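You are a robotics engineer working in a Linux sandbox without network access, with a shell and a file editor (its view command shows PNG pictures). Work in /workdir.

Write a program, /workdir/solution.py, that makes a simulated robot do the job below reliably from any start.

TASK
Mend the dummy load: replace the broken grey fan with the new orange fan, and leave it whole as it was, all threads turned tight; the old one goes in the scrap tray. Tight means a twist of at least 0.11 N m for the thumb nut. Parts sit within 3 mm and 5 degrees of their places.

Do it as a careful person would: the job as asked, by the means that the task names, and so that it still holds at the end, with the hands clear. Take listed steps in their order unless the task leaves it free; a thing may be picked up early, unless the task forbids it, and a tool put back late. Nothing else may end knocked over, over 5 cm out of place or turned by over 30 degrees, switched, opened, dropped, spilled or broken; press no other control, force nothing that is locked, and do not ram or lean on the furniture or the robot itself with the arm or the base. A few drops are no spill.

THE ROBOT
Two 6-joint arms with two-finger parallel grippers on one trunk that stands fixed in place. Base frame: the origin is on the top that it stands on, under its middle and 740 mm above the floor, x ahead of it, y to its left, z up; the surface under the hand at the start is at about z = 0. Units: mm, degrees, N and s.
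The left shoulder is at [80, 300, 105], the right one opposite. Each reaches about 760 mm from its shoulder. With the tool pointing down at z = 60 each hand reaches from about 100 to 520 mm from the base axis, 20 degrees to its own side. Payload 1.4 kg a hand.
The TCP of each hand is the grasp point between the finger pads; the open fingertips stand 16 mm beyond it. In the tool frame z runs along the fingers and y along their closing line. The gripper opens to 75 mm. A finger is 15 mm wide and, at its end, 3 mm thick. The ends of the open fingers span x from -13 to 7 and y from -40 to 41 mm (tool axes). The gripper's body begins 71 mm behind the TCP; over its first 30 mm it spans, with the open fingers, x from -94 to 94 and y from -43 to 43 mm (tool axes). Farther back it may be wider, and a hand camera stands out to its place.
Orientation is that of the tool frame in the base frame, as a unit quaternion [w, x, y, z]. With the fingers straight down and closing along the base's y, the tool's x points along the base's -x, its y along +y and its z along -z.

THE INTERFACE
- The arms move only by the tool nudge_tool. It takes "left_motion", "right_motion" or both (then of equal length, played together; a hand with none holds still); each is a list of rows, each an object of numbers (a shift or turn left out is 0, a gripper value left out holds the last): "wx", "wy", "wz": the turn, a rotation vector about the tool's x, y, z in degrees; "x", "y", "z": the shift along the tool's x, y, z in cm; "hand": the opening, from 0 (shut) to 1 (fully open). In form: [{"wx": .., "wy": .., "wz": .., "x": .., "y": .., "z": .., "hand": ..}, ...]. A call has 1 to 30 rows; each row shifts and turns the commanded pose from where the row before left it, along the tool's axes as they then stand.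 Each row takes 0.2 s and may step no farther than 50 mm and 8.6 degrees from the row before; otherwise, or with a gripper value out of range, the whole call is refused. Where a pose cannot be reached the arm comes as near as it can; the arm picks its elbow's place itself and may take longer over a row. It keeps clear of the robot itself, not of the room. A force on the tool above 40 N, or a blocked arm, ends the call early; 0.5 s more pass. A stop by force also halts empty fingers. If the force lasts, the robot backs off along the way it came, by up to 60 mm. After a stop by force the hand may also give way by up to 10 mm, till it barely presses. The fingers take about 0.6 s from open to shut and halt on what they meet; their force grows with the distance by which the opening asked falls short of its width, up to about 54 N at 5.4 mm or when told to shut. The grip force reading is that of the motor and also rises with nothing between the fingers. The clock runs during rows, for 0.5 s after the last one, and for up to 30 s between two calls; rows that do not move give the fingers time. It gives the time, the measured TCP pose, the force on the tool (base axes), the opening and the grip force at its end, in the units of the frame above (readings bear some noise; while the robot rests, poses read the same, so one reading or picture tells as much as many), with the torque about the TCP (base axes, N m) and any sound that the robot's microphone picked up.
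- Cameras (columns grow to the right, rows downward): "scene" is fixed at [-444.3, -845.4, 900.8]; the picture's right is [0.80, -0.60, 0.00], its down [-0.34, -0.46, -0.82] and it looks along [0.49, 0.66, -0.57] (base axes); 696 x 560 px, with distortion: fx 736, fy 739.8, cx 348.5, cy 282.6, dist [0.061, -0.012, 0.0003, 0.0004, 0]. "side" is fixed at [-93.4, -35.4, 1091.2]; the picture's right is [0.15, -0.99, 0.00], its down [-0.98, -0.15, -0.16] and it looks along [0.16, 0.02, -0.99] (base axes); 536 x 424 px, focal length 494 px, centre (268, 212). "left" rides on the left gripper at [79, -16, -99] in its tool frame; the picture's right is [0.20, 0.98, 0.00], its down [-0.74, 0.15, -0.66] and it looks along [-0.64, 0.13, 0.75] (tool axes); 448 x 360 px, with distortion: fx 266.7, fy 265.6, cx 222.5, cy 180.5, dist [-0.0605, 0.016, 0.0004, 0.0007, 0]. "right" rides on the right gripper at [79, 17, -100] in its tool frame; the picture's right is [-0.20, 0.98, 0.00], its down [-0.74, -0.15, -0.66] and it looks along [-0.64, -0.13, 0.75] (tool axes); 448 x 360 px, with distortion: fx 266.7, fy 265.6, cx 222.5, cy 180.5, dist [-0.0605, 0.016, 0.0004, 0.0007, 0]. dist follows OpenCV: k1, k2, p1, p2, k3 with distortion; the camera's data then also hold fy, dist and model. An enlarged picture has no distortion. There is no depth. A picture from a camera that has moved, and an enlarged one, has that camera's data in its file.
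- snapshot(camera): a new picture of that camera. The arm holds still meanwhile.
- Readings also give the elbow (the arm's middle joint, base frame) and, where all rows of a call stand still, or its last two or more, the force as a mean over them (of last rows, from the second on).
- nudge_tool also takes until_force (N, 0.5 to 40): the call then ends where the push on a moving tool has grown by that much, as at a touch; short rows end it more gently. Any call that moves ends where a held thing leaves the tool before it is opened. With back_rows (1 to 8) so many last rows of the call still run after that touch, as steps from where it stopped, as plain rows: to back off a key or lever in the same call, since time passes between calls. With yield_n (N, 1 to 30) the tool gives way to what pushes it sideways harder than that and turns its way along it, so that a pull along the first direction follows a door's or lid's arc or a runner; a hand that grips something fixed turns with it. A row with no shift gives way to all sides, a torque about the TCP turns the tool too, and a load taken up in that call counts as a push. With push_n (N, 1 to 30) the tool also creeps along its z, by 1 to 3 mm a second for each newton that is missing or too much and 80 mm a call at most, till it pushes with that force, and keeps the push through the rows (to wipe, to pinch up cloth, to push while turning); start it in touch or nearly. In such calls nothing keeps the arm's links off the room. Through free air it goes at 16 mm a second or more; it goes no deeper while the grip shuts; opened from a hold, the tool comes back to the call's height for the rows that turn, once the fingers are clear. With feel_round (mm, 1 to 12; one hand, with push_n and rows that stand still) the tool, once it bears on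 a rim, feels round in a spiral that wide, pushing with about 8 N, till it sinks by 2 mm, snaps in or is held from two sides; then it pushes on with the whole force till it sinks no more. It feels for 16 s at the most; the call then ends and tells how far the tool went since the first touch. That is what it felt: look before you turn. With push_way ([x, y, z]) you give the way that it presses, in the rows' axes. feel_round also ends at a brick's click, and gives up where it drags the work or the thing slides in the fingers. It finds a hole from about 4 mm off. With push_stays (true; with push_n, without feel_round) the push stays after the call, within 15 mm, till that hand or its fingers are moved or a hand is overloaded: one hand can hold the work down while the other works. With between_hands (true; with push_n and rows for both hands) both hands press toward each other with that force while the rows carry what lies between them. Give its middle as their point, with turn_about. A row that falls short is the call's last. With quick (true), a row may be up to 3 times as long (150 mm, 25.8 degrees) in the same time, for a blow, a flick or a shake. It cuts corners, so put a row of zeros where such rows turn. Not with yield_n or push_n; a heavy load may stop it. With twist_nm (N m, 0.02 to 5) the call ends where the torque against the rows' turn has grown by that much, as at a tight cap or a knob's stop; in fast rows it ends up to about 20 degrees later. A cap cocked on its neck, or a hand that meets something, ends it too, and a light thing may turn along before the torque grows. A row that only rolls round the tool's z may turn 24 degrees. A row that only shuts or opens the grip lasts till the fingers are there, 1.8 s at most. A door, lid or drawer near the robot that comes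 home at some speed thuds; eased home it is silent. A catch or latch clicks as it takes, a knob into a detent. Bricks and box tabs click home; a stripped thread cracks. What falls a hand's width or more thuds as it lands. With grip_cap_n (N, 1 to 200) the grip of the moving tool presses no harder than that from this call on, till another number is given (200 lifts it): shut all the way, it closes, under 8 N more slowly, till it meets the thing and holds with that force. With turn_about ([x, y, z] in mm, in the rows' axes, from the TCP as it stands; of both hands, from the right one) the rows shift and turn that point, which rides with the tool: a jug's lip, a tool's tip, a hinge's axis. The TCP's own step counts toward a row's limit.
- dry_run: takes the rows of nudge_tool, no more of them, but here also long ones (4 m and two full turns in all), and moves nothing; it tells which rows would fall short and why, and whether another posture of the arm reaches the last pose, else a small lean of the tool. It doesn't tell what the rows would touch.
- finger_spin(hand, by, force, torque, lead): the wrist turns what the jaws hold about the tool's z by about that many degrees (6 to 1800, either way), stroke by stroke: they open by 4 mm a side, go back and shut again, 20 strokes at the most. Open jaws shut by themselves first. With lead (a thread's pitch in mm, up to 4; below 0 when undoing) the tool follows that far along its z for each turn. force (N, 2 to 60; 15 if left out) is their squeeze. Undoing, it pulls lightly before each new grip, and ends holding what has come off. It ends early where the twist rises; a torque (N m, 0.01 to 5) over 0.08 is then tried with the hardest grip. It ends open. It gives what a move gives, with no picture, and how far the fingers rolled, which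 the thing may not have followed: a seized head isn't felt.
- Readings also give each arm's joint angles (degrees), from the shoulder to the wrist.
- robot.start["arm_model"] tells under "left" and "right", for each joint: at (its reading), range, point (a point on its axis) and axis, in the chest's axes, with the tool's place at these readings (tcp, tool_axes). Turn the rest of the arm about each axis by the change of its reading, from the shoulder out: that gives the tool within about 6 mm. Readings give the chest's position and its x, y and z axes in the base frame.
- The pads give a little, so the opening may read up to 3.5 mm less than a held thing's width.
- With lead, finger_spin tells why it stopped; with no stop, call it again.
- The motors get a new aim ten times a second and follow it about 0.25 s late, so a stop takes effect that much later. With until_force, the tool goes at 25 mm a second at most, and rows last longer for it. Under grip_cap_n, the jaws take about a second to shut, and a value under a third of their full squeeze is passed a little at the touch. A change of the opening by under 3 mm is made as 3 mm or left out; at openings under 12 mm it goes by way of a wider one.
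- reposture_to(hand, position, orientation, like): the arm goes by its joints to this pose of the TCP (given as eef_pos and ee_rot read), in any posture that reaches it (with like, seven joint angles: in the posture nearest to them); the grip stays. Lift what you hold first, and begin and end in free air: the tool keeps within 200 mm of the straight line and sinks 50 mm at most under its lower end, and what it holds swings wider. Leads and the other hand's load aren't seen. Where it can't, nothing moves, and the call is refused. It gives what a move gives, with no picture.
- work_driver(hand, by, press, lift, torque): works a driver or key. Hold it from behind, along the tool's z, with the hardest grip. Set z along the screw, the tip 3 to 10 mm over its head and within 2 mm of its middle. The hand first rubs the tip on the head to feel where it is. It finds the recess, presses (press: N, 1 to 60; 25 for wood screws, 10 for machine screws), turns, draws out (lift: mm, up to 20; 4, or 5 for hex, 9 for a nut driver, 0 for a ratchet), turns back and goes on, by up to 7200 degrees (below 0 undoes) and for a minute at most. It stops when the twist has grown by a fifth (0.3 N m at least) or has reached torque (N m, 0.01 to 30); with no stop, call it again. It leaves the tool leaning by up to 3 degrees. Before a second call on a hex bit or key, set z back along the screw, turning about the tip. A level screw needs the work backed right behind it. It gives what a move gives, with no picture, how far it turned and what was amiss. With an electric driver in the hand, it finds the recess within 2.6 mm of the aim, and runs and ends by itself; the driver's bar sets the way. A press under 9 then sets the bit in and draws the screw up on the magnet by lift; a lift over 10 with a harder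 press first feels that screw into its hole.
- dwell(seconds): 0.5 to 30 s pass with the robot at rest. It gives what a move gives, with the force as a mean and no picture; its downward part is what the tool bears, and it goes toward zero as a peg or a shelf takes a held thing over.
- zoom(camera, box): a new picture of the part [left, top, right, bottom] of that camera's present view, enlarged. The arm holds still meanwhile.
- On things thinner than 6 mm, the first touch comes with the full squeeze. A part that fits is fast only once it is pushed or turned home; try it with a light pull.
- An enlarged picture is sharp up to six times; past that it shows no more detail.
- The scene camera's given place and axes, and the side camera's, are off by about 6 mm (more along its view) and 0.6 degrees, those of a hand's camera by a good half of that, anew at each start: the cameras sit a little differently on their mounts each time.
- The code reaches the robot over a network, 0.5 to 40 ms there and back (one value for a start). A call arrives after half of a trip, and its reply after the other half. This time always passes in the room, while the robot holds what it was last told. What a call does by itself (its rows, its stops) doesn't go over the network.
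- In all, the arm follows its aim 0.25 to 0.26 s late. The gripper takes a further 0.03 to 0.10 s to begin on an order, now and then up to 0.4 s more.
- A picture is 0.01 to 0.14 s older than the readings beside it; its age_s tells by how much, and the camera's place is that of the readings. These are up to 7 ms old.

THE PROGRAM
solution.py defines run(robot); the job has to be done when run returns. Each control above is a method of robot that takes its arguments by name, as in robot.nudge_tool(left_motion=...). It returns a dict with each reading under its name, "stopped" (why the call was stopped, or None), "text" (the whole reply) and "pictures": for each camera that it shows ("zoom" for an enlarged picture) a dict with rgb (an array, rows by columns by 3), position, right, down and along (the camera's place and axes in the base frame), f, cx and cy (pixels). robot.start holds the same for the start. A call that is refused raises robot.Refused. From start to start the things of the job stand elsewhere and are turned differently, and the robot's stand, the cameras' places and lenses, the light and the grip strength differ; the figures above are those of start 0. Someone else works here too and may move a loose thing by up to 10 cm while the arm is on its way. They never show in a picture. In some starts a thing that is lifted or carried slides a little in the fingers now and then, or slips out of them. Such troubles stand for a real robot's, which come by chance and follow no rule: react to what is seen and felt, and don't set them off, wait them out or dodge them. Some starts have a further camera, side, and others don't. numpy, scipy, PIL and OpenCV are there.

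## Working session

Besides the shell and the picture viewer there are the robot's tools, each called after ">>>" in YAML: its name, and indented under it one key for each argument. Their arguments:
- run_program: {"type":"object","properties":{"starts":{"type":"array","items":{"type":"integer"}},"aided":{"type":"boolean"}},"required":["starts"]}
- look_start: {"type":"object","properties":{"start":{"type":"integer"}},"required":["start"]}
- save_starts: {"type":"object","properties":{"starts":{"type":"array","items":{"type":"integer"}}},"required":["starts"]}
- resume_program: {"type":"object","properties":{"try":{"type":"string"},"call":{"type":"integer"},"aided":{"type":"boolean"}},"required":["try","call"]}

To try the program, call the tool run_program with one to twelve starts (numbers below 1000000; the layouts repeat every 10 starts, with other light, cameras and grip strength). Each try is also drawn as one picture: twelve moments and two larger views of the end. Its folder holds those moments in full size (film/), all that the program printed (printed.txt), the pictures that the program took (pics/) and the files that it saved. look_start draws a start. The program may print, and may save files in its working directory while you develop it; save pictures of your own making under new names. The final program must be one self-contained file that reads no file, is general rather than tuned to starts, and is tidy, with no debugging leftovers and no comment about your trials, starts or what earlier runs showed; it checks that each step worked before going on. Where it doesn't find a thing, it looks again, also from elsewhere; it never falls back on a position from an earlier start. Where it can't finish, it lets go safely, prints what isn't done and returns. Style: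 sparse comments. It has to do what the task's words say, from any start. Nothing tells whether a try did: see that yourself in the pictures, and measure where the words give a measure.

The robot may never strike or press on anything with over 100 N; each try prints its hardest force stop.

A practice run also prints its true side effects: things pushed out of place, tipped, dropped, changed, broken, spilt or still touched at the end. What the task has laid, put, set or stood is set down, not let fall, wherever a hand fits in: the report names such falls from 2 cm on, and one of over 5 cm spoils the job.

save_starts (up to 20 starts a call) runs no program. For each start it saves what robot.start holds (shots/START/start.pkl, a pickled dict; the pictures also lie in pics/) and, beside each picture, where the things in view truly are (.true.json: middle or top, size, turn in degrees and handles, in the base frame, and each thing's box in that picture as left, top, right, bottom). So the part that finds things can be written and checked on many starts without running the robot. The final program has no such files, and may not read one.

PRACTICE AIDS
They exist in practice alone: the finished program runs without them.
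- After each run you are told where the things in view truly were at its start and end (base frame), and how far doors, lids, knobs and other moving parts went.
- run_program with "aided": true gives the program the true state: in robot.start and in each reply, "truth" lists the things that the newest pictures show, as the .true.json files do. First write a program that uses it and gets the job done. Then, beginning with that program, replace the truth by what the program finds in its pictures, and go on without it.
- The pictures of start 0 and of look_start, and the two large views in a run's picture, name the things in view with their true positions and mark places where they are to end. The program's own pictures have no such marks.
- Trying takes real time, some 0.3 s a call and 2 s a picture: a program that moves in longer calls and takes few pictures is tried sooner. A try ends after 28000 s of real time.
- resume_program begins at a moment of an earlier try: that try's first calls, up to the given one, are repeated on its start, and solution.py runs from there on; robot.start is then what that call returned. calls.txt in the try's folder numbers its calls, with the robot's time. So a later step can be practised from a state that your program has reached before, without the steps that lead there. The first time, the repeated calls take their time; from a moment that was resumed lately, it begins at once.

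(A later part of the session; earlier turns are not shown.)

```bash
cd /workdir; head -c 1900 runs/043_start29/printed.txt; echo; grep -n -v "crept\|^  alike" runs/043_start29/moves.txt | awk -F'#' '{print}' | sed -n 150,330p | cut -c1-230
```

```text
#132 TROUBLE Trouble('the fingers do not get round the thumb nut')
#150 TROUBLE Trouble('the fingers do not get round the thumb nut')
#191 TROUBLE Trouble('the fingers do not get round the thumb nut')
#219 TROUBLE Lost('the thumb nut is not where it was')
#227 found thumb nut k3 [238. 145.  18.] truth [([252.0, 147.0, 12.0], 0)] #255 tipped k1 [([293.0, 73.0, 10.0], 90)] #255 TROUBLE Trouble('no hand can bring the thumb nut to its place')
#257 TROUBLE Trouble('no hand can bring the thumb nut to its place')
#259 TROUBLE Trouble('no hand can bring the thumb nut to its place')
#261 TROUBLE Trouble('no hand can bring the thumb nut to its place')
#261 TROUBLE Trouble('no hand can bring the thumb nut to its place')
Traceback (most recent call last):
  File "solution.py", line 2260, in run
    j.insist(flip); swap(fake,real); real.X=None
    ~~~~~~~~^^^^^^
  File "solution.py", line 2135, in insist
    return step(*things)
  File "solution.py", line 2259, in flip
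    while fake.fallen: j.tip_up(fake)
                       ~~~~~~~~^^^^^^
  File "solution.py", line 2247, in tip_up
    _tip(s,t); print(f'#{PROXY.n} tipped k{t.fallen}',nuts(),end=' ')
    ~~~~^^^^^
  File "solution.py", line 1834, in tip_up
    self.set_down(self.fetch(thing, lambda: goals, 7), goals)
                  ~~~~~~~~~~^^^^^^^^^^^^^^^^^^^^^^^^^
  File "solution.py", line 1850, in fetch
    between = self.relay(thing, goals())
  File "solution.py", line 1659, in relay
    raise Trouble(f"no hand can bring the {thing.name} to its place")
<run_path>.Trouble: no hand can bring the thumb nut to its place

186:    self.take(plan[0], thing, plan[1])
187:    ~~~~~~~~~^^^^^^^^^^^^^^^^^^^^^^^^^
188:  File "solution.py", line 1704, in take
189:    if not self.reach_round(arm, thing, grasp):
190:           ~~~~~~~~~~~~~~~~^^^^^^^^^^^^^^^^^^^
191:  File "solution.py", line 1699, in reach_round
192:    raise Trouble(f"the fingers do not get round the {thing.name}")
193:<run_path>.Trouble: the fingers do not get round the thumb nut
194: dum[167,124,41]y-69t0 ora[186,-73,13]y153t0 fan[167,124,81]y-69t0 thu[292,142,12]y-120t0 thu[200,110,88]y-69t0 gre[164,123,61]y-69t0 scr[219,392,14]y-90t0
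195:#133 t=192.0 nudge_tool left rows=1 {} p=[285.2, 129.0, 16.7] q=[55.6, 34.4, 0.0, 98.6, 70.0, 116.0, -24.7] F=[-0.5, -2.9, 3.8] M=[0.04, 0.18, 0.05] w=44.7 g=0.6 {}
196:#134 t=193.3 nudge_tool left rows=4 {} p=[286.6, 129.3, 51.6] q=[55.4, 31.0, 0.0, 95.2, 76.4, 116.0, -24.8] F=[-0.3, -0.4, -1.5] M=[-0.04, -0.01, 0.02] w=44.7 g=0.1 {}
197:#135 t=200.1 nudge_tool left rows=24 {} p=[291.1, 131.9, 62.7] q=[36.8, 3.7, 0.0, 114.2, 50.9, 93.5, 7.9] F=[0.0, -1.3, 0.8] M=[0.06, 0.0, -0.02] w=34.9 g=0.0 {}
199:    fit fits/0136_031_measure share=0.71 n=113 d=[-2.45  0.72 -0.31 -1.36 -4.28 -0.08] sd=[0.37 0.14 0.51 0.54 0.53 1.62] cpu=0.1
200:#137 t=201.3 nudge_tool left rows=3 {} p=[293.4, 130.7, 43.4] q=[35.8, 8.2, 0.0, 113.7, 49.9, 91.6, 7.3] F=[-3.3, 0.8, 0.2] M=[0.04, 0.02, 0.02] w=34.9 g=0.1 {}
202:    fit fits/0138_032_measure share=0.80 n=115 d=[-0.6   0.61 -0.89 -0.41 -1.44  0.01] sd=[0.35 0.13 0.46 0.45 0.6  1.63] cpu=0.1
203:#139 t=202.4 nudge_tool left rows=2 {} p=[291.6, 133.8, 43.4] q=[34.9, 10.9, 0.0, 110.9, 53.7, 90.4, 6.5] F=[-3.3, 0.9, -0.9] M=[0.01, -0.05, 0.05] w=34.9 g=0.0 {}
204:#140 t=203.3 nudge_tool left rows=2 {} p=[289.5, 133.6, 42.6] q=[35.2, 11.1, 0.0, 110.9, 54.1, 90.4, 6.4] F=[-1.9, 1.1, 0.0] M=[0.03, -0.01, -0.02] w=34.9 g=0.0 {}
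205:#141 t=204.6 nudge_tool left rows=4 {} p=[292.1, 133.8, 29.8] q=[35.8, 11.7, 0.0, 113.2, 50.3, 92.1, 7.0] F=[-4.6, 0.1, 10.6] M=[-0.08, -1.27, -0.11] w=34.4 g=0.0 {}
207:    fit fits/0142_033_measure share=0.80 n=115 d=[-1.48  0.51 -1.44 -0.1  -0.92 -0.  ] sd=[0.36 0.13 0.45 0.48 0.67 1.63] cpu=0.1
208:#143 t=205.7 nudge_tool left rows=2 {} p=[290.6, 131.8, 27.9] q=[35.7, 11.6, 0.0, 113.6, 49.8, 91.2, 6.9] F=[-3.9, 0.1, 8.8] M=[-0.03, -0.96, -0.05] w=34.6 g=0.1 {}
209:#144 t=206.6 nudge_tool left rows=2 {} p=[290.1, 131.9, 27.0] q=[35.7, 11.7, 0.0, 113.8, 49.6, 91.0, 6.8] F=[-5.8, -0.6, 10.9] M=[-0.02, -1.16, -0.08] w=34.4 g=0.1 {}
211:    fit fits/0145_034_measure share=0.80 n=117 d=[-0.87 -0.1  -1.33 -0.22 -0.27  0.07] sd=[0.38 0.13 0.45 0.49 0.72 1.62] cpu=0.1
212:#146 t=207.6 nudge_tool left rows=2 {} p=[288.5, 131.2, 25.3] q=[35.6, 12.0, 0.0, 113.8, 49.6, 90.3, 6.7] F=[-9.7, 0.4, 12.3] M=[0.0, -1.62, -0.1] w=34.4 g=0.1 {}
213:#147 t=208.5 nudge_tool left rows=2 {} p=[288.1, 131.2, 25.1] q=[35.6, 12.1, 0.0, 113.8, 49.7, 90.2, 6.6] F=[-7.2, -0.3, 11.6] M=[-0.04, -1.47, -0.1] w=34.4 g=0.0 {}
215:    fit fits/0148_035_measure share=0.82 n=117 d=[ 0.01  0.61 -1.5  -0.17 -0.29  0.12] sd=[0.38 0.13 0.44 0.49 0.7  1.62] cpu=0.1
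216:#149 t=209.6 nudge_tool left rows=2 {} p=[288.3, 131.4, 25.1] q=[35.5, 12.1, 0.0, 113.8, 49.7, 90.1, 6.6] F=[-8.9, -0.9, 11.6] M=[0.01, -1.55, -0.15] w=34.2 g=0.1 {}
217:#150 t=210.5 nudge_tool left rows=2 {} p=[288.3, 131.7, 25.3] q=[35.3, 12.1, 0.0, 113.8, 49.8, 89.8, 6.3] F=[-9.5, -1.8, 13.6] M=[0.01, -1.82, -0.26] w=34.2 g=0.1 {}
218:  TROUBLE Trouble('the fingers do not get round the thumb nut') Traceback (most recent call last):
219:  File "solution.py", line 1852, in fetch
220:    self.take(arm, thing, grasp)
221:    ~~~~~~~~~^^^^^^^^^^^^^^^^^^^
222:  File "solution.py", line 1704, in take
223:    if not self.reach_round(arm, thing, grasp):
224:           ~~~~~~~~~~~~~~~~^^^^^^^^^^^^^^^^^^^
225:  File "solution.py", line 1699, in reach_round
226:    raise Trouble(f"the fingers do not get round the {thing.name}")
227:<run_path>.Trouble: the fingers do not get round the thumb nut
228: dum[167,124,41]y-69t0 ora[186,-73,13]y153t0 fan[167,124,81]y-69t0 thu[292,142,12]y-120t0 thu[200,110,88]y-69t0 gre[164,123,61]y-69t0 scr[219,392,14]y-90t0
229:#151 t=211.4 nudge_tool left rows=1 {} p=[290.5, 134.2, 17.7] q=[34.5, 13.7, 0.0, 113.7, 49.2, 89.5, 6.1] F=[-4.3, -1.8, 8.0] M=[0.13, -1.05, -0.2] w=43.9 g=0.0 {}
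230:#152 t=212.7 nudge_tool left rows=4 {} p=[292.8, 136.4, 51.6] q=[33.9, 11.1, 0.0, 108.7, 56.6, 89.5, 6.1] F=[-0.8, 0.0, -1.3] M=[-0.03, 0.01, 0.03] w=44.1 g=0.1 {}
231:#153 t=217.2 nudge_tool left rows=13 {} p=[287.6, 138.8, 56.7] q=[42.4, 7.3, 0.0, 112.4, 57.6, 90.9, -45.8] F=[2.4, -0.4, 0.9] M=[-0.07, 0.0, 0.06] w=35.1 g=0.0 {}
233:    fit fits/0154_036_measure share=0.83 n=110 d=[-0.31 -1.77 -0.01 -1.59 -0.3  -0.08] sd=[0.09 0.34 0.53 0.49 0.47 1.62] cpu=0.1
234:#155 t=218.4 nudge_tool left rows=3 {} p=[290.7, 136.1, 38.1] q=[41.1, 8.6, 0.0, 115.0, 52.8, 88.8, -46.4] F=[0.0, -1.8, 1.2] M=[0.01, 0.01, 0.03] w=35.1 g=0.1 {}
236:    fit fits/0156_037_measure share=0.80 n=113 d=[ 1.24  1.1  -0.7  -1.48 -0.36 -0.  ] sd=[0.09 0.37 0.47 0.64 0.47 1.62] cpu=0.1
237:#157 t=219.4 nudge_tool left rows=2 {} p=[289.6, 136.2, 41.9] q=[42.0, 7.7, 0.0, 115.3, 52.9, 90.0, -46.4] F=[1.9, -1.9, -0.5] M=[-0.03, -0.01, -0.01] w=35.1 g=0.0 {}
238:#158 t=220.4 nudge_tool left rows=2 {} p=[290.3, 131.4, 41.7] q=[42.0, 7.5, 0.0, 115.3, 52.1, 88.9, -46.5] F=[1.8, -1.6, -0.5] M=[0.04, 0.01, 0.03] w=35.1 g=0.1 {}
239:#159 t=221.7 nudge_tool left rows=4 {} p=[286.6, 136.8, 16.9] q=[42.0, 10.2, 0.0, 118.5, 48.3, 89.6, -46.4] F=[-1.2, 1.1, 3.3] M=[0.01, 0.05, -0.01] w=34.9 g=0.1 {}
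241:    fit fits/0160_038_measure share=0.86 n=120 d=[-1.26  0.34 -0.16  0.12 -0.04  0.01] sd=[0.08 0.32 0.35 0.45 0.4  1.62] cpu=0.1
242:#161 t=222.7 nudge_tool left rows=2 {} p=[291.1, 132.8, 19.0] q=[42.7, 10.7, 0.0, 117.4, 48.3, 90.7, -46.0] F=[-1.0, 2.5, -0.4] M=[-0.02, 0.03, -0.02] w=35.1 g=0.1 {}
243:#162 t=223.6 nudge_tool left rows=2 {} p=[288.5, 131.6, 19.4] q=[42.8, 10.6, 0.0, 117.4, 48.7, 90.0, -45.9] F=[0.6, -0.2, -1.5] M=[0.0, -0.06, 0.0] w=35.1 g=0.1 {}
245:    fit fits/0163_039_measure share=0.72 n=118 d=[-0.41 -1.28  0.13 -1.   -0.64 -0.05] sd=[0.1  0.41 0.45 0.64 0.47 1.63] cpu=0.1
246:#164 t=225.6 nudge_tool left rows=1 {'grip_cap_n': 40} p=[286.8, 131.7, 19.7] q=[42.8, 10.5, 0.0, 117.4, 49.0, 89.6, -45.7] F=[0.6, -0.1, 1.5] M=[0.0, -0.02, 0.0] w=19.5 g=32.5 {}
247:#165 t=227.7 nudge_tool left rows=8 {} p=[288.0, 133.1, 57.7] q=[42.7, 7.7, 0.0, 111.6, 57.6, 90.1, -46.2] F=[0.9, -0.3, -1.8] M=[-0.02, 0.0, -0.01] w=19.5 g=33.0 {}
249:    fit fits/0166_040_in_hand share=0.91 n=83 d=[-0.07  1.23  0.7   1.35  1.7  -0.02] sd=[0.11 0.36 0.43 0.44 0.42 2.92] cpu=0.0
250:#167 t=229.6 nudge_tool left rows=6 {} p=[269.8, 150.9, 57.9] q=[43.0, 1.2, 0.0, 118.6, 56.0, 90.8, -45.9] F=[3.0, -1.9, -0.2] M=[0.02, 0.04, -0.02] w=19.5 g=33.5 {}
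252:    fit fits/0168_041_in_hand share=0.92 n=83 d=[-0.02  0.11  0.12 -0.01  0.1  -0.03] sd=[0.12 0.36 0.43 0.43 0.41 2.92] cpu=0.0
254:  bare 57 0
255:#170 t=231.2 nudge_tool left rows=5 {} p=[266.5, 150.2, 21.3] q=[43.1, 4.2, 0.0, 124.2, 47.9, 90.0, -45.8] F=[1.2, 0.9, 1.4] M=[0.06, 0.02, -0.01] w=19.5 g=32.6 {}
256:#171 t=232.3 nudge_tool left rows=3 {} p=[268.6, 152.5, 18.2] q=[42.5, 4.7, 0.0, 124.5, 47.2, 90.2, -45.5] F=[-3.6, -2.9, 12.3] M=[0.04, 0.07, -0.05] w=19.5 g=33.0 {}
257:#172 t=233.1 reposture_to left rows=0 {} p=[268.2, 151.4, 18.7] q=[42.6, 4.6, 0.0, 124.4, 47.4, 90.1, -45.5] F=[0.5, -0.5, 3.0] M=[0.01, 0.01, -0.03] w=19.5 g=32.8 {}
258:#173 t=234.0 nudge_tool left rows=1 {} p=[268.1, 151.4, 18.8] q=[42.6, 4.6, 0.0, 124.4, 47.4, 90.0, -45.5] F=[-0.6, -0.5, 0.7] M=[0.0, 0.02, 0.0] w=34.6 g=0.0 {}
259:#174 t=235.3 nudge_tool left rows=4 {} p=[266.6, 153.3, 53.2] q=[42.6, 1.3, 0.0, 119.5, 55.6, 90.1, -45.5] F=[0.7, 0.6, -1.7] M=[-0.02, -0.02, 0.0] w=34.6 g=0.0 {}
261:    fit fits/0175_042_measure share=0.83 n=110 d=[ 0.65 -0.92  0.31 -1.59 -0.41 -0.01] sd=[0.1  0.33 0.5  0.49 0.47 1.62] cpu=0.1
262:#176 t=242.5 nudge_tool left rows=30 {} p=[231.9, 163.4, 125.9] q=[15.4, -10.4, 0.0, 118.3, 68.4, 67.9, 35.3] F=[2.1, -1.6, 1.1] M=[0.04, 0.01, -0.02] w=34.6 g=0.0 {}
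263:#177 t=248.0 nudge_tool left rows=25 {} p=[270.7, 172.3, 57.6] q=[-2.2, -8.1, 0.0, 142.7, 43.6, 52.7, 90.9] F=[-0.1, -0.9, 0.9] M=[0.04, 0.05, -0.01] w=34.6 g=0.1 {}
265:    fit fits/0178_043_measure share=0.82 n=86 d=[-1.71  0.83  0.02 -1.23  3.18 -0.06] sd=[0.12 0.25 0.66 2.75 1.2  1.58] cpu=0.0
266:#179 t=249.2 nudge_tool left rows=3 {} p=[266.7, 168.3, 35.3] q=[-0.9, -2.7, 0.0, 143.6, 40.5, 53.3, 91.1] F=[-0.3, 0.7, 1.8] M=[-0.04, 0.04, -0.03] w=34.6 g=0.0 {}
268:    fit fits/0180_044_measure share=0.75 n=85 d=[-0.72 -0.84 -0.29  0.44  5.63  0.  ] sd=[0.15 0.21 0.61 2.34 1.37 1.58] cpu=0.1
269:#181 t=250.2 nudge_tool left rows=2 {} p=[268.0, 167.0, 42.0] q=[0.1, -3.6, 0.0, 141.8, 43.3, 54.4, 92.4] F=[0.1, 1.6, -1.7] M=[-0.05, -0.06, -0.02] w=34.6 g=0.0 {}
270:#182 t=251.7 nudge_tool left rows=4 {} p=[261.8, 168.0, 18.9] q=[-0.4, 0.9, 0.0, 144.6, 38.6, 53.9, 92.1] F=[-3.4, 8.5, 12.4] M=[0.2, -0.14, 0.16] w=34.2 g=0.0 {}
272:    fit fits/0183_045_measure share=0.73 n=86 d=[ 0.34 -0.54 -1.23 -0.03  6.95  0.09] sd=[0.21 0.24 0.55 2.7  1.83 1.58] cpu=0.1
273:#184 t=252.8 nudge_tool left rows=2 {} p=[261.8, 168.0, 18.9] q=[-0.7, 1.3, 0.0, 144.6, 38.6, 53.4, 92.1] F=[-4.9, 8.6, 14.2] M=[0.44, -0.19, 0.15] w=34.0 g=0.0 {}
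274:#185 t=253.7 nudge_tool left rows=2 {} p=[261.8, 167.6, 19.1] q=[-0.6, 1.3, 0.0, 144.6, 38.6, 53.4, 92.2] F=[-3.7, 12.1, 13.6] M=[0.42, -0.21, 0.11] w=34.0 g=0.1 {}
276:    fit fits/0186_046_measure share=0.74 n=85 d=[ 2.13 -0.48 -0.99 -0.56  7.45  0.1 ] sd=[0.21 0.24 0.55 2.77 1.89 1.57] cpu=0.1
277:#187 t=254.8 nudge_tool left rows=2 {} p=[261.9, 167.2, 18.6] q=[-0.5, 1.4, 0.0, 144.6, 38.5, 53.3, 92.3] F=[-4.9, 12.9, 14.3] M=[0.34, -0.23, 0.18] w=34.0 g=0.1 {}
278:#188 t=255.7 nudge_tool left rows=2 {} p=[261.9, 167.2, 18.5] q=[-0.5, 1.4, 0.0, 144.6, 38.5, 53.3, 92.3] F=[-5.1, 13.0, 16.9] M=[0.75, -0.32, 0.28] w=34.0 g=0.0 {}
280:    fit fits/0189_047_measure share=0.70 n=86 d=[ 2.23 -0.14 -1.2  -0.16  6.96  0.14] sd=[0.2  0.21 0.57 2.33 1.63 1.57] cpu=0.1
281:#190 t=256.7 nudge_tool left rows=2 {} p=[262.1, 166.8, 19.1] q=[-0.4, 1.2, 0.0, 144.6, 38.7, 53.4, 93.2] F=[-3.2, 14.8, 14.9] M=[0.22, -0.21, 0.19] w=34.0 g=0.0 {}
282:#191 t=257.6 nudge_tool left rows=2 {} p=[262.1, 166.9, 18.9] q=[-0.4, 1.3, 0.0, 144.6, 38.7, 53.4, 93.2] F=[-3.6, 14.3, 16.1] M=[0.23, -0.17, 0.27] w=34.0 g=0.0 {}
283:  TROUBLE Trouble('the fingers do not get round the thumb nut') Traceback (most recent call last):
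284:  File "solution.py", line 1848, in fetch
285:    self.take(plan[0], thing, plan[1])
286:    ~~~~~~~~~^^^^^^^^^^^^^^^^^^^^^^^^^
287:  File "solution.py", line 1704, in take
288:    if not self.reach_round(arm, thing, grasp):
289:           ~~~~~~~~~~~~~~~~^^^^^^^^^^^^^^^^^^^
290:  File "solution.py", line 1699, in reach_round
291:    raise Trouble(f"the fingers do not get round the {thing.name}")
292:<run_path>.Trouble: the fingers do not get round the thumb nut
293: dum[167,124,41]y-69t0 ora[186,-73,13]y153t0 fan[167,124,81]y-69t0 thu[270,161,12]y-121t0 thu[200,110,88]y-69t0 gre[164,123,61]y-69t0 scr[219,392,14]y-90t0
294:#192 t=258.6 nudge_tool left rows=1 {} p=[257.9, 167.0, 19.8] q=[-0.3, 1.0, 0.0, 144.6, 40.0, 53.5, 93.3] F=[-3.8, 13.5, 15.3] M=[0.44, -0.25, 0.41] w=43.5 g=0.0 {}
295:#193 t=259.9 nudge_tool left rows=4 {} p=[255.6, 165.3, 53.9] q=[0.5, -5.2, 0.0, 140.4, 50.3, 54.2, 93.9] F=[0.9, 0.2, -2.4] M=[-0.01, -0.05, -0.01] w=44.1 g=0.0 {}
296:#194 t=266.8 nudge_tool left rows=30 {} p=[233.4, 157.9, 146.6] q=[29.3, -1.4, 0.0, 102.1, 79.8, 80.4, 15.3] F=[-2.6, 0.7, -1.2] M=[-0.03, -0.01, 0.0] w=35.3 g=0.1 {}
297:#195 t=271.3 nudge_tool left rows=20 {} p=[263.1, 147.7, 66.7] q=[40.9, 4.2, 0.0, 113.3, 59.9, 91.2, -18.7] F=[0.7, 0.6, 1.7] M=[0.0, 0.08, 0.03] w=35.3 g=0.1 {}
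299:    fit fits/0196_048_measure share=0.82 n=107 d=[ 6.77  1.17  0.11 -1.2  -1.31  0.14] sd=[0.22 0.23 0.57 0.48 0.48 1.59] cpu=0.1
300:#197 t=272.6 nudge_tool left rows=3 {} p=[263.5, 147.7, 56.3] q=[43.2, -1.8, 0.0, 121.8, 50.2, 95.7, -15.6] F=[2.0, -1.9, -0.5] M=[0.02, 0.07, -0.06] w=35.3 g=0.1 {}
302:    fit fits/0198_049_measure share=0.72 n=112 d=[ 0.56 -0.1   0.3  -1.93 -2.33 -0.02] sd=[0.32 0.28 0.52 0.62 0.56 1.59] cpu=0.1
303:#199 t=273.6 nudge_tool left rows=2 {} p=[272.8, 152.7, 57.5] q=[40.7, -2.5, 0.0, 122.1, 48.8, 94.9, -16.6] F=[1.3, -2.0, -0.3] M=[0.07, 0.01, 0.04] w=35.3 g=0.1 {}
304:#200 t=274.5 nudge_tool left rows=2 {} p=[263.4, 145.0, 58.1] q=[43.1, -2.8, 0.0, 122.3, 49.4, 94.7, -15.8] F=[2.2, -1.6, 0.1] M=[0.01, -0.06, -0.03] w=35.3 g=0.0 {}
305:#201 t=275.8 nudge_tool left rows=4 {} p=[267.6, 156.7, 27.7] q=[41.4, -0.1, 0.0, 127.1, 43.1, 96.0, -16.5] F=[-0.1, 0.0, 1.6] M=[-0.02, 0.07, 0.05] w=35.3 g=0.1 {}
307:    fit fits/0202_050_measure share=0.74 n=119 d=[-0.8   2.47 -0.3  -0.86 -1.14  0.03] sd=[0.33 0.31 0.42 0.65 0.63 1.59] cpu=0.1
308:#203 t=276.9 nudge_tool left rows=2 {} p=[263.6, 149.4, 29.6] q=[42.7, 1.2, 0.0, 125.3, 45.0, 95.1, -16.7] F=[-1.4, 2.3, -0.6] M=[-0.01, 0.0, 0.04] w=35.3 g=0.1 {}
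309:#204 t=277.8 nudge_tool left rows=2 {} p=[270.0, 152.2, 33.5] q=[41.2, 0.2, 0.0, 125.3, 44.5, 94.9, -16.8] F=[0.4, 0.4, -1.4] M=[0.02, 0.01, -0.03] w=35.3 g=0.0 {}
311:    fit fits/0205_051_measure share=0.77 n=117 d=[ 0.01 -0.22  0.65 -0.72 -0.94  0.01] sd=[0.33 0.32 0.45 0.58 0.6  1.59] cpu=0.1
312:#206 t=278.9 nudge_tool left rows=2 {} p=[265.8, 149.4, 34.1] q=[42.2, 0.1, 0.0, 125.2, 45.0, 94.9, -16.7] F=[-0.6, 0.4, -1.2] M=[0.02, -0.05, -0.01] w=35.3 g=0.0 {}
313:#207 t=279.8 nudge_tool left rows=2 {} p=[269.1, 151.1, 34.0] q=[41.5, 0.1, 0.0, 125.2, 44.6, 95.0, -16.8] F=[-0.9, -1.3, -1.3] M=[0.03, -0.02, 0.01] w=35.3 g=0.1 {}
315:    fit fits/0208_052_measure share=0.78 n=118 d=[-0.08  0.59  0.47 -0.56 -0.85 -0.11] sd=[0.33 0.31 0.44 0.58 0.58 1.59] cpu=0.1
316:#209 t=280.8 nudge_tool left rows=2 {} p=[267.6, 149.6, 34.4] q=[42.0, 0.1, 0.0, 125.2, 44.8, 94.9, -16.9] F=[0.3, -0.2, -1.7] M=[0.0, -0.04, 0.05] w=35.3 g=0.0 {}
317:#210 t=281.7 nudge_tool left rows=2 {} p=[267.2, 152.3, 33.0] q=[42.3, 0.5, 0.0, 125.2, 45.1, 96.2, -16.1] F=[-1.0, 2.0, 0.1] M=[-0.01, -0.01, -0.01] w=35.3 g=0.1 {}
318:#211 t=283.4 nudge_tool left rows=1 {'grip_cap_n': 20} p=[266.7, 152.3, 33.2] q=[42.5, 0.6, 0.0, 125.1, 45.2, 96.5, -15.7] F=[-1.4, 0.6, 1.7] M=[-0.06, 0.01, -0.02] w=20.4 g=16.4 {}
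319:#212 t=285.6 nudge_tool left rows=8 {} p=[266.1, 153.6, 71.5] q=[42.1, -2.4, 0.0, 118.8, 54.5, 95.9, -16.4] F=[-0.1, -0.3, -1.3] M=[0.0, -0.05, 0.03] w=19.9 g=16.3 {}
320:#213 t=289.1 nudge_tool left rows=14 {} p=[249.0, 131.6, 68.5] q=[40.4, 3.8, 0.0, 113.0, 62.6, 98.1, 42.1] F=[-2.0, 1.5, -2.5] M=[-0.03, 0.02, -0.01] w=19.9 g=16.7 {}
321:#214 t=290.4 nudge_tool left rows=4 {} p=[244.8, 130.2, 42.2] q=[40.9, 5.3, 0.0, 117.6, 56.8, 97.5, 41.7] F=[0.8, 1.0, 1.1] M=[0.03, 0.0, -0.02] w=19.9 g=16.4 {}
322:#215 t=291.8 nudge_tool left rows=4 {} p=[247.9, 133.3, 31.5] q=[40.2, 6.3, 0.0, 119.1, 54.6, 98.1, 42.1] F=[0.0, -0.8, 3.7] M=[0.01, 0.03, -0.04] w=19.9 g=16.8 {}
323:#216 t=292.9 nudge_tool left rows=3 {} p=[246.6, 131.0, 31.6] q=[40.7, 6.4, 0.0, 119.0, 54.4, 97.8, 41.5] F=[0.8, 1.6, 6.0] M=[0.01, -0.03, 0.04] w=19.9 g=16.4 {}
324:#217 t=294.0 nudge_tool left rows=3 {} p=[246.5, 131.2, 31.1] q=[40.6, 6.4, 0.0, 119.1, 54.3, 97.7, 41.8] F=[1.3, -0.4, 9.6] M=[0.09, 0.0, -0.03] w=19.9 g=15.8 {}
325:#218 t=295.2 reposture_to left rows=0 {} p=[246.6, 132.0, 32.0] q=[40.6, 6.3, 0.0, 119.0, 54.6, 97.9, 41.7] F=[-0.1, 0.1, 2.0] M=[-0.05, -0.01, 0.0] w=19.7 g=16.0 {}
326:#219 t=296.1 nudge_tool left rows=1 {} p=[246.5, 131.9, 31.9] q=[40.6, 6.3, 0.0, 119.0, 54.7, 97.9, 41.7] F=[-0.9, 0.7, -0.2] M=[0.02, 0.02, -0.04] w=34.9 g=0.0 {}
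327:  TROUBLE Lost('the thumb nut is not where it was') Traceback (most recent call last):
328:  File "solution.py", line 1834, in tip_up
329:    self.set_down(self.fetch(thing, lambda: goals, 7), goals)
330:                  ~~~~~~~~~~^^^^^^^^^^^^^^^^^^^^^^^^^
331:  File "solution.py", line 1846, in fetch
332:    self.free_up(thing)
333:    ~~~~~~~~~~~~^^^^^^^
334:  File "solution.py", line 1740, in free_up
335:    raise Lost(self.let_go(arm))
336:<run_path>.Lost: the thumb nut is not where it was
337: dum[167,124,41]y-69t0 ora[186,-73,13]y153t0 fan[167,124,81]y-69t0 thu[252,147,12]y-64t0 thu[200,110,88]y-69t0 gre[164,123,61]y-69t0 scr[219,392,14]y-90t0
338:#220 t=297.0 nudge_tool left rows=1 {} p=[246.5, 131.8, 31.9] q=[40.7, 6.3, 0.0, 119.0, 54.7, 97.9, 41.7] F=[-1.2, 0.8, 0.0] M=[0.01, 0.01, -0.04] w=44.7 g=0.1 {}
339:#221 t=298.3 nudge_tool left rows=4 {} p=[245.8, 132.8, 67.3] q=[40.6, 3.8, 0.0, 113.4, 62.8, 97.9, 41.7] F=[-0.6, 0.6, -1.9] M=[-0.01, 0.0, 0.03] w=44.7 g=0.0 {}
342:  identify thumb nut left [240. 150.   0.] 0.25724072679003657 92 [226.7  134.71   0.  ] 0.0 1.6628314332882266 0.0625 0.0 1
343:  identify thumb nut left [240. 150.   0.] 0.31554779444481246 128 [253.26 150.86  12.03] 104.0 -165.00977078693472 0.727508544921875 0.0 1
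344:  identify thumb nut left [240. 150.   0.] 0.4135454895811328 121 [253.54 150.27  10.16] 90.0 -164.79916699496553 0.7670440673828125 0.0 1
345:  identify thumb nut left [240. 150.   0.] 0.7771469909516964 112 [237.77 145.47  24.  ] 180.0 0.0 0.796875 0.0 1
347:  identify thumb nut left [191.84 131.13  76.  ] 0.24916132352345846 93 [190.37 110.28  76.  ] 0.0 0.8972788764104923 0.92877197265625 0.0 0
348:  identify thumb nut left [191.84 131.13  76.  ] 0.3412809366529494 131 [195.17 119.31  88.03] 104.0 -78.85139446393816 0.91748046875 0.0 1
349:  identify thumb nut left [191.84 131.13  76.  ] 0.28599967759935063 119 [183.38 115.99  86.16] 90.0 -55.76882520792037 0.8816986083984375 0.0 0
350:  identify thumb nut left [191.84 131.13  76.  ] 0.8288087616035092 105 [185.76 109.44 100.  ] 180.0 0.0 0.919921875 0.0 0
352:  identify thumb nut left [184.23 128.15  88.  ] 0.3885696380833758 95 [185.68 109.93  88.  ] 0.0 -2.0003982826062 0.855712890625 0.0 0
353:  identify thumb nut left [184.23 128.15  88.  ] 0.3124113268292023 122 [178.73 108.3  100.03] 104.0 13.157559876835705 0.81732177734375 0.0 0
354:  identify thumb nut left [184.23 128.15  88.  ] 0.35507014714625756 123 [191.09 109.91  98.16] 90.0 179.17664438520072 0.7532958984375 0.0 0
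355:  identify thumb nut left [184.23 128.15  88.  ] 0.3399456426614817 104 [179.54 110.69 112.  ] 180.0 0.0 0.743072509765625 0.0 1
356:#228 t=312.6 nudge_tool left rows=28 {} p=[248.1, 153.2, 58.2] q=[4.6, -14.7, 0.0, 146.6, 42.7, 54.9, 98.1] F=[-0.1, -0.8, 0.3] M=[0.06, 0.02, -0.01] w=35.1 g=0.0 {}
358:    fit fits/0229_053_measure share=0.79 n=86 d=[ 0.82  1.3   0.59  1.1   1.5  -0.2 ] sd=[0.12 0.25 0.7  2.73 1.26 5.41] cpu=0.4
359:#230 t=314.1 nudge_tool left rows=3 {} p=[246.5, 153.5, 38.4] q=[5.1, -11.0, 0.0, 148.3, 38.6, 55.8, 97.6] F=[-0.2, 1.2, 1.8] M=[-0.04, 0.07, 0.02] w=35.1 g=0.1 {}
361:    fit fits/0231_054_measure share=0.78 n=86 d=[-1.2  -1.63  0.4   2.48  3.24 -0.11] sd=[0.13 0.19 0.6  2.2  1.38 1.57] cpu=0.0
362:#232 t=315.1 nudge_tool left rows=2 {} p=[248.2, 150.8, 40.7] q=[6.5, -10.5, 0.0, 146.7, 40.2, 56.9, 99.3] F=[-2.0, 1.1, -0.4] M=[-0.02, -0.02, -0.02] w=35.1 g=0.1 {}
363:#233 t=316.0 nudge_tool left rows=2 {} p=[250.1, 153.3, 43.5] q=[5.6, -11.3, 0.0, 146.6, 40.7, 56.8, 98.6] F=[0.2, -0.5, -0.5] M=[0.07, -0.04, -0.01] w=35.1 g=0.1 {}
364:#234 t=317.3 nudge_tool left rows=4 {} p=[243.4, 151.6, 20.8] q=[5.8, -7.1, 0.0, 149.9, 35.0, 56.1, 99.1] F=[-2.3, 7.8, 9.6] M=[0.18, -0.08, 0.16] w=34.9 g=0.0 {}
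366:    fit fits/0235_055_measure share=0.76 n=87 d=[-1.07 -1.13 -0.06  1.71  5.32 -0.11] sd=[0.14 0.22 0.54 2.54 1.22 1.57] cpu=0.1
367:#236 t=318.3 nudge_tool left rows=2 {} p=[245.6, 151.3, 20.8] q=[5.5, -5.4, 0.0, 148.9, 35.5, 55.5, 98.4] F=[-3.5, 5.8, 6.6] M=[0.18, -0.09, 0.14] w=34.9 g=0.1 {}
368:#237 t=319.2 nudge_tool left rows=2 {} p=[246.6, 151.2, 20.4] q=[5.4, -4.8, 0.0, 148.5, 35.4, 55.3, 97.6] F=[-5.5, 5.5, 7.4] M=[0.17, -0.1, 0.22] w=34.9 g=0.1 {}
370:    fit fits/0238_056_measure share=0.74 n=86 d=[ 1.85 -0.13 -0.56  2.11  7.18  0.07] sd=[0.18 0.27 0.55 3.08 1.59 1.57] cpu=0.1
371:#239 t=320.3 nudge_tool left rows=2 {} p=[246.8, 151.3, 20.5] q=[5.3, -3.4, 0.0, 147.3, 37.2, 55.2, 97.7] F=[-3.2, 3.6, 7.3] M=[0.11, -0.14, 0.09] w=34.9 g=0.1 {}
372:#240 t=321.2 nudge_tool left rows=2 {} p=[247.1, 151.1, 20.5] q=[5.4, -3.4, 0.0, 147.2, 37.2, 55.2, 98.1] F=[-3.9, 6.0, 7.7] M=[0.09, -0.16, 0.05] w=34.6 g=0.1 {}
374:    fit fits/0241_057_measure share=0.69 n=87 d=[ 1.82 -0.55 -0.81  2.89  8.94  0.13] sd=[0.2  0.19 0.58 2.22 1.52 1.57] cpu=0.1
375:#242 t=322.2 nudge_tool left rows=2 {} p=[247.1, 150.8, 20.4] q=[5.6, -3.4, 0.0, 147.1, 37.5, 55.4, 99.0] F=[-3.1, 5.9, 7.3] M=[0.06, -0.12, 0.08] w=34.9 g=0.1 {}
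376:#243 t=323.2 nudge_tool left rows=2 {} p=[247.1, 150.8, 20.4] q=[5.6, -3.4, 0.0, 147.1, 37.5, 55.4, 99.1] F=[-3.2, 6.6, 8.1] M=[0.04, -0.08, 0.07] w=34.9 g=0.1 {}
377:#244 t=324.8 nudge_tool left rows=1 {'grip_cap_n': 40} p=[250.3, 149.2, 19.8] q=[6.2, -3.3, 0.0, 146.9, 36.6, 55.8, 100.2] F=[-2.1, 3.4, 6.0] M=[-0.03, -0.02, -0.03] w=19.5 g=32.0 {}
378:#245 t=326.9 nudge_tool left rows=8 {} p=[245.8, 151.5, 58.4] q=[5.6, -10.4, 0.0, 142.4, 48.8, 55.6, 99.6] F=[0.4, -0.6, -1.7] M=[0.01, -0.03, 0.04] w=19.5 g=32.4 {}
380:    fit fits/0246_058_in_hand share=0.76 n=71 d=[-0.1   0.51  1.52 -0.23  0.48  0.01] sd=[0.28 0.2  0.61 2.17 2.09 2.89] cpu=0.0
381:#247 t=333.8 nudge_tool left rows=30 {} p=[238.7, 115.0, 109.3] q=[22.2, -10.5, 0.0, 124.9, 49.5, 55.2, 13.5] F=[-1.6, 1.5, -1.5] M=[0.07, 0.02, 0.02] w=19.5 g=32.2 {}
382:#248 t=339.5 nudge_tool left rows=26 {} p=[285.8, 68.6, 55.4] q=[33.3, -3.7, 0.0, 130.1, 26.0, 54.6, -47.9] F=[0.3, 0.3, 1.4] M=[0.04, 0.07, 0.01] w=19.5 g=32.2 {}
384:    fit fits/0249_059_in_hand share=0.60 n=72 d=[-0.13  0.14  0.05 -0.12 -0.   -0.86] sd=[0.2  0.66 0.21 1.97 2.89 1.94] cpu=0.1
386:  bare 64 0
387:#251 t=341.0 nudge_tool left rows=4 {} p=[288.1, 73.8, 23.2] q=[32.7, -1.1, 0.0, 135.8, 16.7, 55.9, -45.7] F=[0.3, 0.3, 1.7] M=[0.03, 0.0, -0.04] w=19.5 g=32.7 {}
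388:#252 t=342.2 nudge_tool left rows=3 {} p=[291.6, 67.8, 22.6] q=[32.6, -0.6, 0.0, 136.6, 13.3, 54.5, -46.3] F=[-1.6, 1.8, 5.7] M=[0.06, 0.02, 0.08] w=19.5 g=33.0 {}
389:#253 t=342.9 reposture_to left rows=0 {} p=[292.2, 67.5, 23.4] q=[32.7, -0.6, 0.0, 136.5, 13.4, 54.6, -46.3] F=[0.4, 0.4, 2.0] M=[0.07, -0.03, 0.02] w=19.5 g=32.4 {}
390:#254 t=343.8 nudge_tool left rows=1 {} p=[288.0, 67.3, 23.5] q=[32.7, -0.8, 0.0, 136.5, 14.2, 53.8, -46.1] F=[-1.7, 0.8, 3.6] M=[0.01, 0.01, 0.01] w=34.4 g=0.0 {}
391:#255 t=345.1 nudge_tool left rows=4 {} p=[289.2, 67.3, 59.0] q=[32.6, -4.8, 0.0, 131.4, 23.1, 53.8, -46.1] F=[-0.9, -0.3, -2.4] M=[-0.05, 0.0, 0.04] w=34.6 g=0.1 {}
392:  TROUBLE Trouble('no hand can bring the thumb nut to its place') Traceback (most recent call last):
393:  File "solution.py", line 1850, in fetch
394:    between = self.relay(thing, goals())
395:  File "solution.py", line 1657, in relay
396:    return self.relay(thing, goals)
397:           ~~~~~~~~~~^^^^^^^^^^^^^^
398:  File "solution.py", line 1659, in relay
399:    raise Trouble(f"no hand can bring the {thing.name} to its place")
400:<run_path>.Trouble: no hand can bring the thumb nut to its place
401: dum[167,124,41]y-69t0 ora[186,-73,13]y153t0 fan[167,124,81]y-69t0 thu[293,73,10]y-179t90 thu[200,110,88]y-69t0 gre[164,123,61]y-69t0 scr[219,392,14]y-90t0
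```

```bash
cd /workdir; grep -v "crept\|^  alike" runs/043_start29/moves.txt | sed -n 150,184p | cut -c1-200; cat dev/p7_find.py | sed -n 60,138p
```

```text
    self.take(plan[0], thing, plan[1])
    ~~~~~~~~~^^^^^^^^^^^^^^^^^^^^^^^^^
  File "solution.py", line 1704, in take
    if not self.reach_round(arm, thing, grasp):
           ~~~~~~~~~~~~~~~~^^^^^^^^^^^^^^^^^^^
  File "solution.py", line 1699, in reach_round
    raise Trouble(f"the fingers do not get round the {thing.name}")
<run_path>.Trouble: the fingers do not get round the thumb nut
 dum[167,124,41]y-69t0 ora[186,-73,13]y153t0 fan[167,124,81]y-69t0 thu[292,142,12]y-120t0 thu[200,110,88]y-69t0 gre[164,123,61]y-69t0 scr[219,392,14]y-90t0
#133 t=192.0 nudge_tool left rows=1 {} p=[285.2, 129.0, 16.7] q=[55.6, 34.4, 0.0, 98.6, 70.0, 116.0, -24.7] F=[-0.5, -2.9, 3.8] M=[0.04, 0.18, 0.05] w=44.7 g=0.6 {}
#134 t=193.3 nudge_tool left rows=4 {} p=[286.6, 129.3, 51.6] q=[55.4, 31.0, 0.0, 95.2, 76.4, 116.0, -24.8] F=[-0.3, -0.4, -1.5] M=[-0.04, -0.01, 0.02] w=44.7 g=0.1 {}
#135 t=200.1 nudge_tool left rows=24 {} p=[291.1, 131.9, 62.7] q=[36.8, 3.7, 0.0, 114.2, 50.9, 93.5, 7.9] F=[0.0, -1.3, 0.8] M=[0.06, 0.0, -0.02] w=34.9 g=0.0 {}
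    fit fits/0136_031_measure share=0.71 n=113 d=[-2.45  0.72 -0.31 -1.36 -4.28 -0.08] sd=[0.37 0.14 0.51 0.54 0.53 1.62] cpu=0.1
#137 t=201.3 nudge_tool left rows=3 {} p=[293.4, 130.7, 43.4] q=[35.8, 8.2, 0.0, 113.7, 49.9, 91.6, 7.3] F=[-3.3, 0.8, 0.2] M=[0.04, 0.02, 0.02] w=34.9 g=0.1 {}
    fit fits/0138_032_measure share=0.80 n=115 d=[-0.6   0.61 -0.89 -0.41 -1.44  0.01] sd=[0.35 0.13 0.46 0.45 0.6  1.63] cpu=0.1
#139 t=202.4 nudge_tool left rows=2 {} p=[291.6, 133.8, 43.4] q=[34.9, 10.9, 0.0, 110.9, 53.7, 90.4, 6.5] F=[-3.3, 0.9, -0.9] M=[0.01, -0.05, 0.05] w=34.9 g=0.0 {}
#140 t=203.3 nudge_tool left rows=2 {} p=[289.5, 133.6, 42.6] q=[35.2, 11.1, 0.0, 110.9, 54.1, 90.4, 6.4] F=[-1.9, 1.1, 0.0] M=[0.03, -0.01, -0.02] w=34.9 g=0.0 {}
#141 t=204.6 nudge_tool left rows=4 {} p=[292.1, 133.8, 29.8] q=[35.8, 11.7, 0.0, 113.2, 50.3, 92.1, 7.0] F=[-4.6, 0.1, 10.6] M=[-0.08, -1.27, -0.11] w=34.4 g=0.0 {}
    fit fits/0142_033_measure share=0.80 n=115 d=[-1.48  0.51 -1.44 -0.1  -0.92 -0.  ] sd=[0.36 0.13 0.45 0.48 0.67 1.63] cpu=0.1
#143 t=205.7 nudge_tool left rows=2 {} p=[290.6, 131.8, 27.9] q=[35.7, 11.6, 0.0, 113.6, 49.8, 91.2, 6.9] F=[-3.9, 0.1, 8.8] M=[-0.03, -0.96, -0.05] w=34.6 g=0.1 {}
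#144 t=206.6 nudge_tool left rows=2 {} p=[290.1, 131.9, 27.0] q=[35.7, 11.7, 0.0, 113.8, 49.6, 91.0, 6.8] F=[-5.8, -0.6, 10.9] M=[-0.02, -1.16, -0.08] w=34.4 g=0.1 {}
    fit fits/0145_034_measure share=0.80 n=117 d=[-0.87 -0.1  -1.33 -0.22 -0.27  0.07] sd=[0.38 0.13 0.45 0.49 0.72 1.62] cpu=0.1
#146 t=207.6 nudge_tool left rows=2 {} p=[288.5, 131.2, 25.3] q=[35.6, 12.0, 0.0, 113.8, 49.6, 90.3, 6.7] F=[-9.7, 0.4, 12.3] M=[0.0, -1.62, -0.1] w=34.4 g=0.1 {}
#147 t=208.5 nudge_tool left rows=2 {} p=[288.1, 131.2, 25.1] q=[35.6, 12.1, 0.0, 113.8, 49.7, 90.2, 6.6] F=[-7.2, -0.3, 11.6] M=[-0.04, -1.47, -0.1] w=34.4 g=0.0 {}
    fit fits/0148_035_measure share=0.82 n=117 d=[ 0.01  0.61 -1.5  -0.17 -0.29  0.12] sd=[0.38 0.13 0.44 0.49 0.7  1.62] cpu=0.1
#149 t=209.6 nudge_tool left rows=2 {} p=[288.3, 131.4, 25.1] q=[35.5, 12.1, 0.0, 113.8, 49.7, 90.1, 6.6] F=[-8.9, -0.9, 11.6] M=[0.01, -1.55, -0.15] w=34.2 g=0.1 {}
#150 t=210.5 nudge_tool left rows=2 {} p=[288.3, 131.7, 25.3] q=[35.3, 12.1, 0.0, 113.8, 49.8, 89.8, 6.3] F=[-9.5, -1.8, 13.6] M=[0.01, -1.82, -0.26] w=34.2 g=0.1 {}
  TROUBLE Trouble('the fingers do not get round the thumb nut') Traceback (most recent call last):
  File "solution.py", line 1852, in fetch
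    self.take(arm, thing, grasp)
    ~~~~~~~~~^^^^^^^^^^^^^^^^^^^
  File "solution.py", line 1704, in take
    if not self.reach_round(arm, thing, grasp):
           ~~~~~~~~~~~~~~~~^^^^^^^^^^^^^^^^^^^
  File "solution.py", line 1699, in reach_round
    return ConvexHull(P[found][:, :2]).equations


def spots(pic, masks, thing, room):
    """Places where the picture shows the thing's colour, with the table or the like round it: score, x, y."""
    tint, height, radius = thing.tint
    P = ground(5, height)
    mine, seen = sampled(pic, P, masks[tint])
    backdrop = sampled(pic, P, masks["table"] + (thing in room.parts) * (masks["red"] + masks["green"]))[0].clip(0, 1)
    seen &= within(room.table, P, -10)
    seen[seen] = ~room.screened(pic.eye, P[seen])

    def mean(image, inner, outer):
        r = 5 * norm(np.mgrid[-30:31, -30:31], axis=0)
        ring = np.float32((r >= inner) & (r <= outer))
        return cv2.filter2D(np.float32(image * seen), -1, ring / ring.sum())

    around = thing.radius + 5, thing.radius + 35
    score = mean(mine, 0, radius) * (1 - mean(backdrop, 0, radius))
    score *= 0.1 + mean(backdrop, *around) / mean(1, *around).clip(0.6)
    size = 2 * int(thing.radius / 5) + 1
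    peaks = (score >= cv2.dilate(score, np.ones((size, size)))) & (score > 0.012)
    return np.c_[score[peaks], P[peaks][:, :2]]


def tinted(pic, mask, thing, X, others):
    """How much of the thing, if it is at X, is seen within the mask."""
    P = apply(X, 0.35 * thing.model.centre + 0.65 * thing.lattice)
    shown, seen = (a[:, 0] for a in sampled(pic, P[:, None], mask))
    seen &= ~covered(pic.eye, P, others)
    return shown[seen].sum() / max(seen.sum(), 1)


def find_leaflet(pics, table, outline):
    """The pose at which the leaflet covers white, and hides the table, in all the pictures; None if there is none."""
    along = np.linspace(-200, 200, 9)
    pages = np.array([(x, side * 90 * (1 - z / 265), z) for x in along for side in (1, -1) for z in (5, 70, 150, 245)])
    around = np.array([*itertools.product(along, (-112, 112), [0]),
                       *itertools.product((-225, 225), (-85, -30, 30, 85), [0])])
    masks = [tints(pic, table) for pic in pics]

    def grid(*ranges):
        return np.array(list(itertools.product(*(np.arange(*r) for r in ranges))), float)

    def put(P, places):
        x, y, yaw = places.T[..., None]
        c, s = np.cos(np.radians(yaw)), np.sin(np.radians(yaw))
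        return np.stack([x + c * P[:, 0] - s * P[:, 1], y + s * P[:, 0] + c * P[:, 1], 0 * c + P[:, 2]], -1)

    def scores(places):
        total = np.where(within(outline, put(pages[pages[:, 2] < 10], places), -40).all(1), 0, -np.inf)
        ok = np.flatnonzero(total == 0)
        for rows in np.array_split(ok, len(ok) // 20000 + 1) if len(ok) else ():
            inner, outer = put(pages, places[rows]), put(around, places[rows])
            for pic, mask in zip(pics, masks):
                for P, image in ((inner, 0.5 * mask["white"] - 2 * mask["table"]), (outer, 2 * mask["table"] - 0.7)):
                    value, seen = sampled(pic, P, cv2.blur(image, (3, 3)))
                    total[rows] += np.sum(value * seen, 1)
        return total

    places = grid((-300, 800, 25), (-800, 801, 25), (0, 180, 7.5))
    places = places[within(outline, places, 50)]
    places = places[np.argsort(-scores(places))[:12]]
    places = (places[:, None] + grid((-15, 16, 5), (-15, 16, 5), (-6, 7, 1.5))).reshape(-1, 3)
    total = scores(places)
    x, y, yaw = places[total.argmax()]
    return flat(x, y, 0, yaw) if total.max() > 15 else None


def recognise(pic, model, poses, radius, others=(), lean=0.7):
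    """The best fit of the model near any of the poses."""
    spread = [radius, radius, 3.3 + lean, lean, lean, 15]
    fits = []
    for X in sweep(pic, model, poses, radius, others, 8):
        start = min(poses, key=lambda Y: norm(gap(X, Y)[3:]))
        uv = pic.project(apply(X, model.centre))
        X = shifted(start, pic.at_height(uv, apply(start, model.centre)[2]) - apply(start, model.centre))
        fits.append(fit([pic], model, X, spread, (6, 4, 3, 2, 1.5, 1), others))
    return max(fits, key=lambda f: f.share, default=Fit(poses[0]))
```

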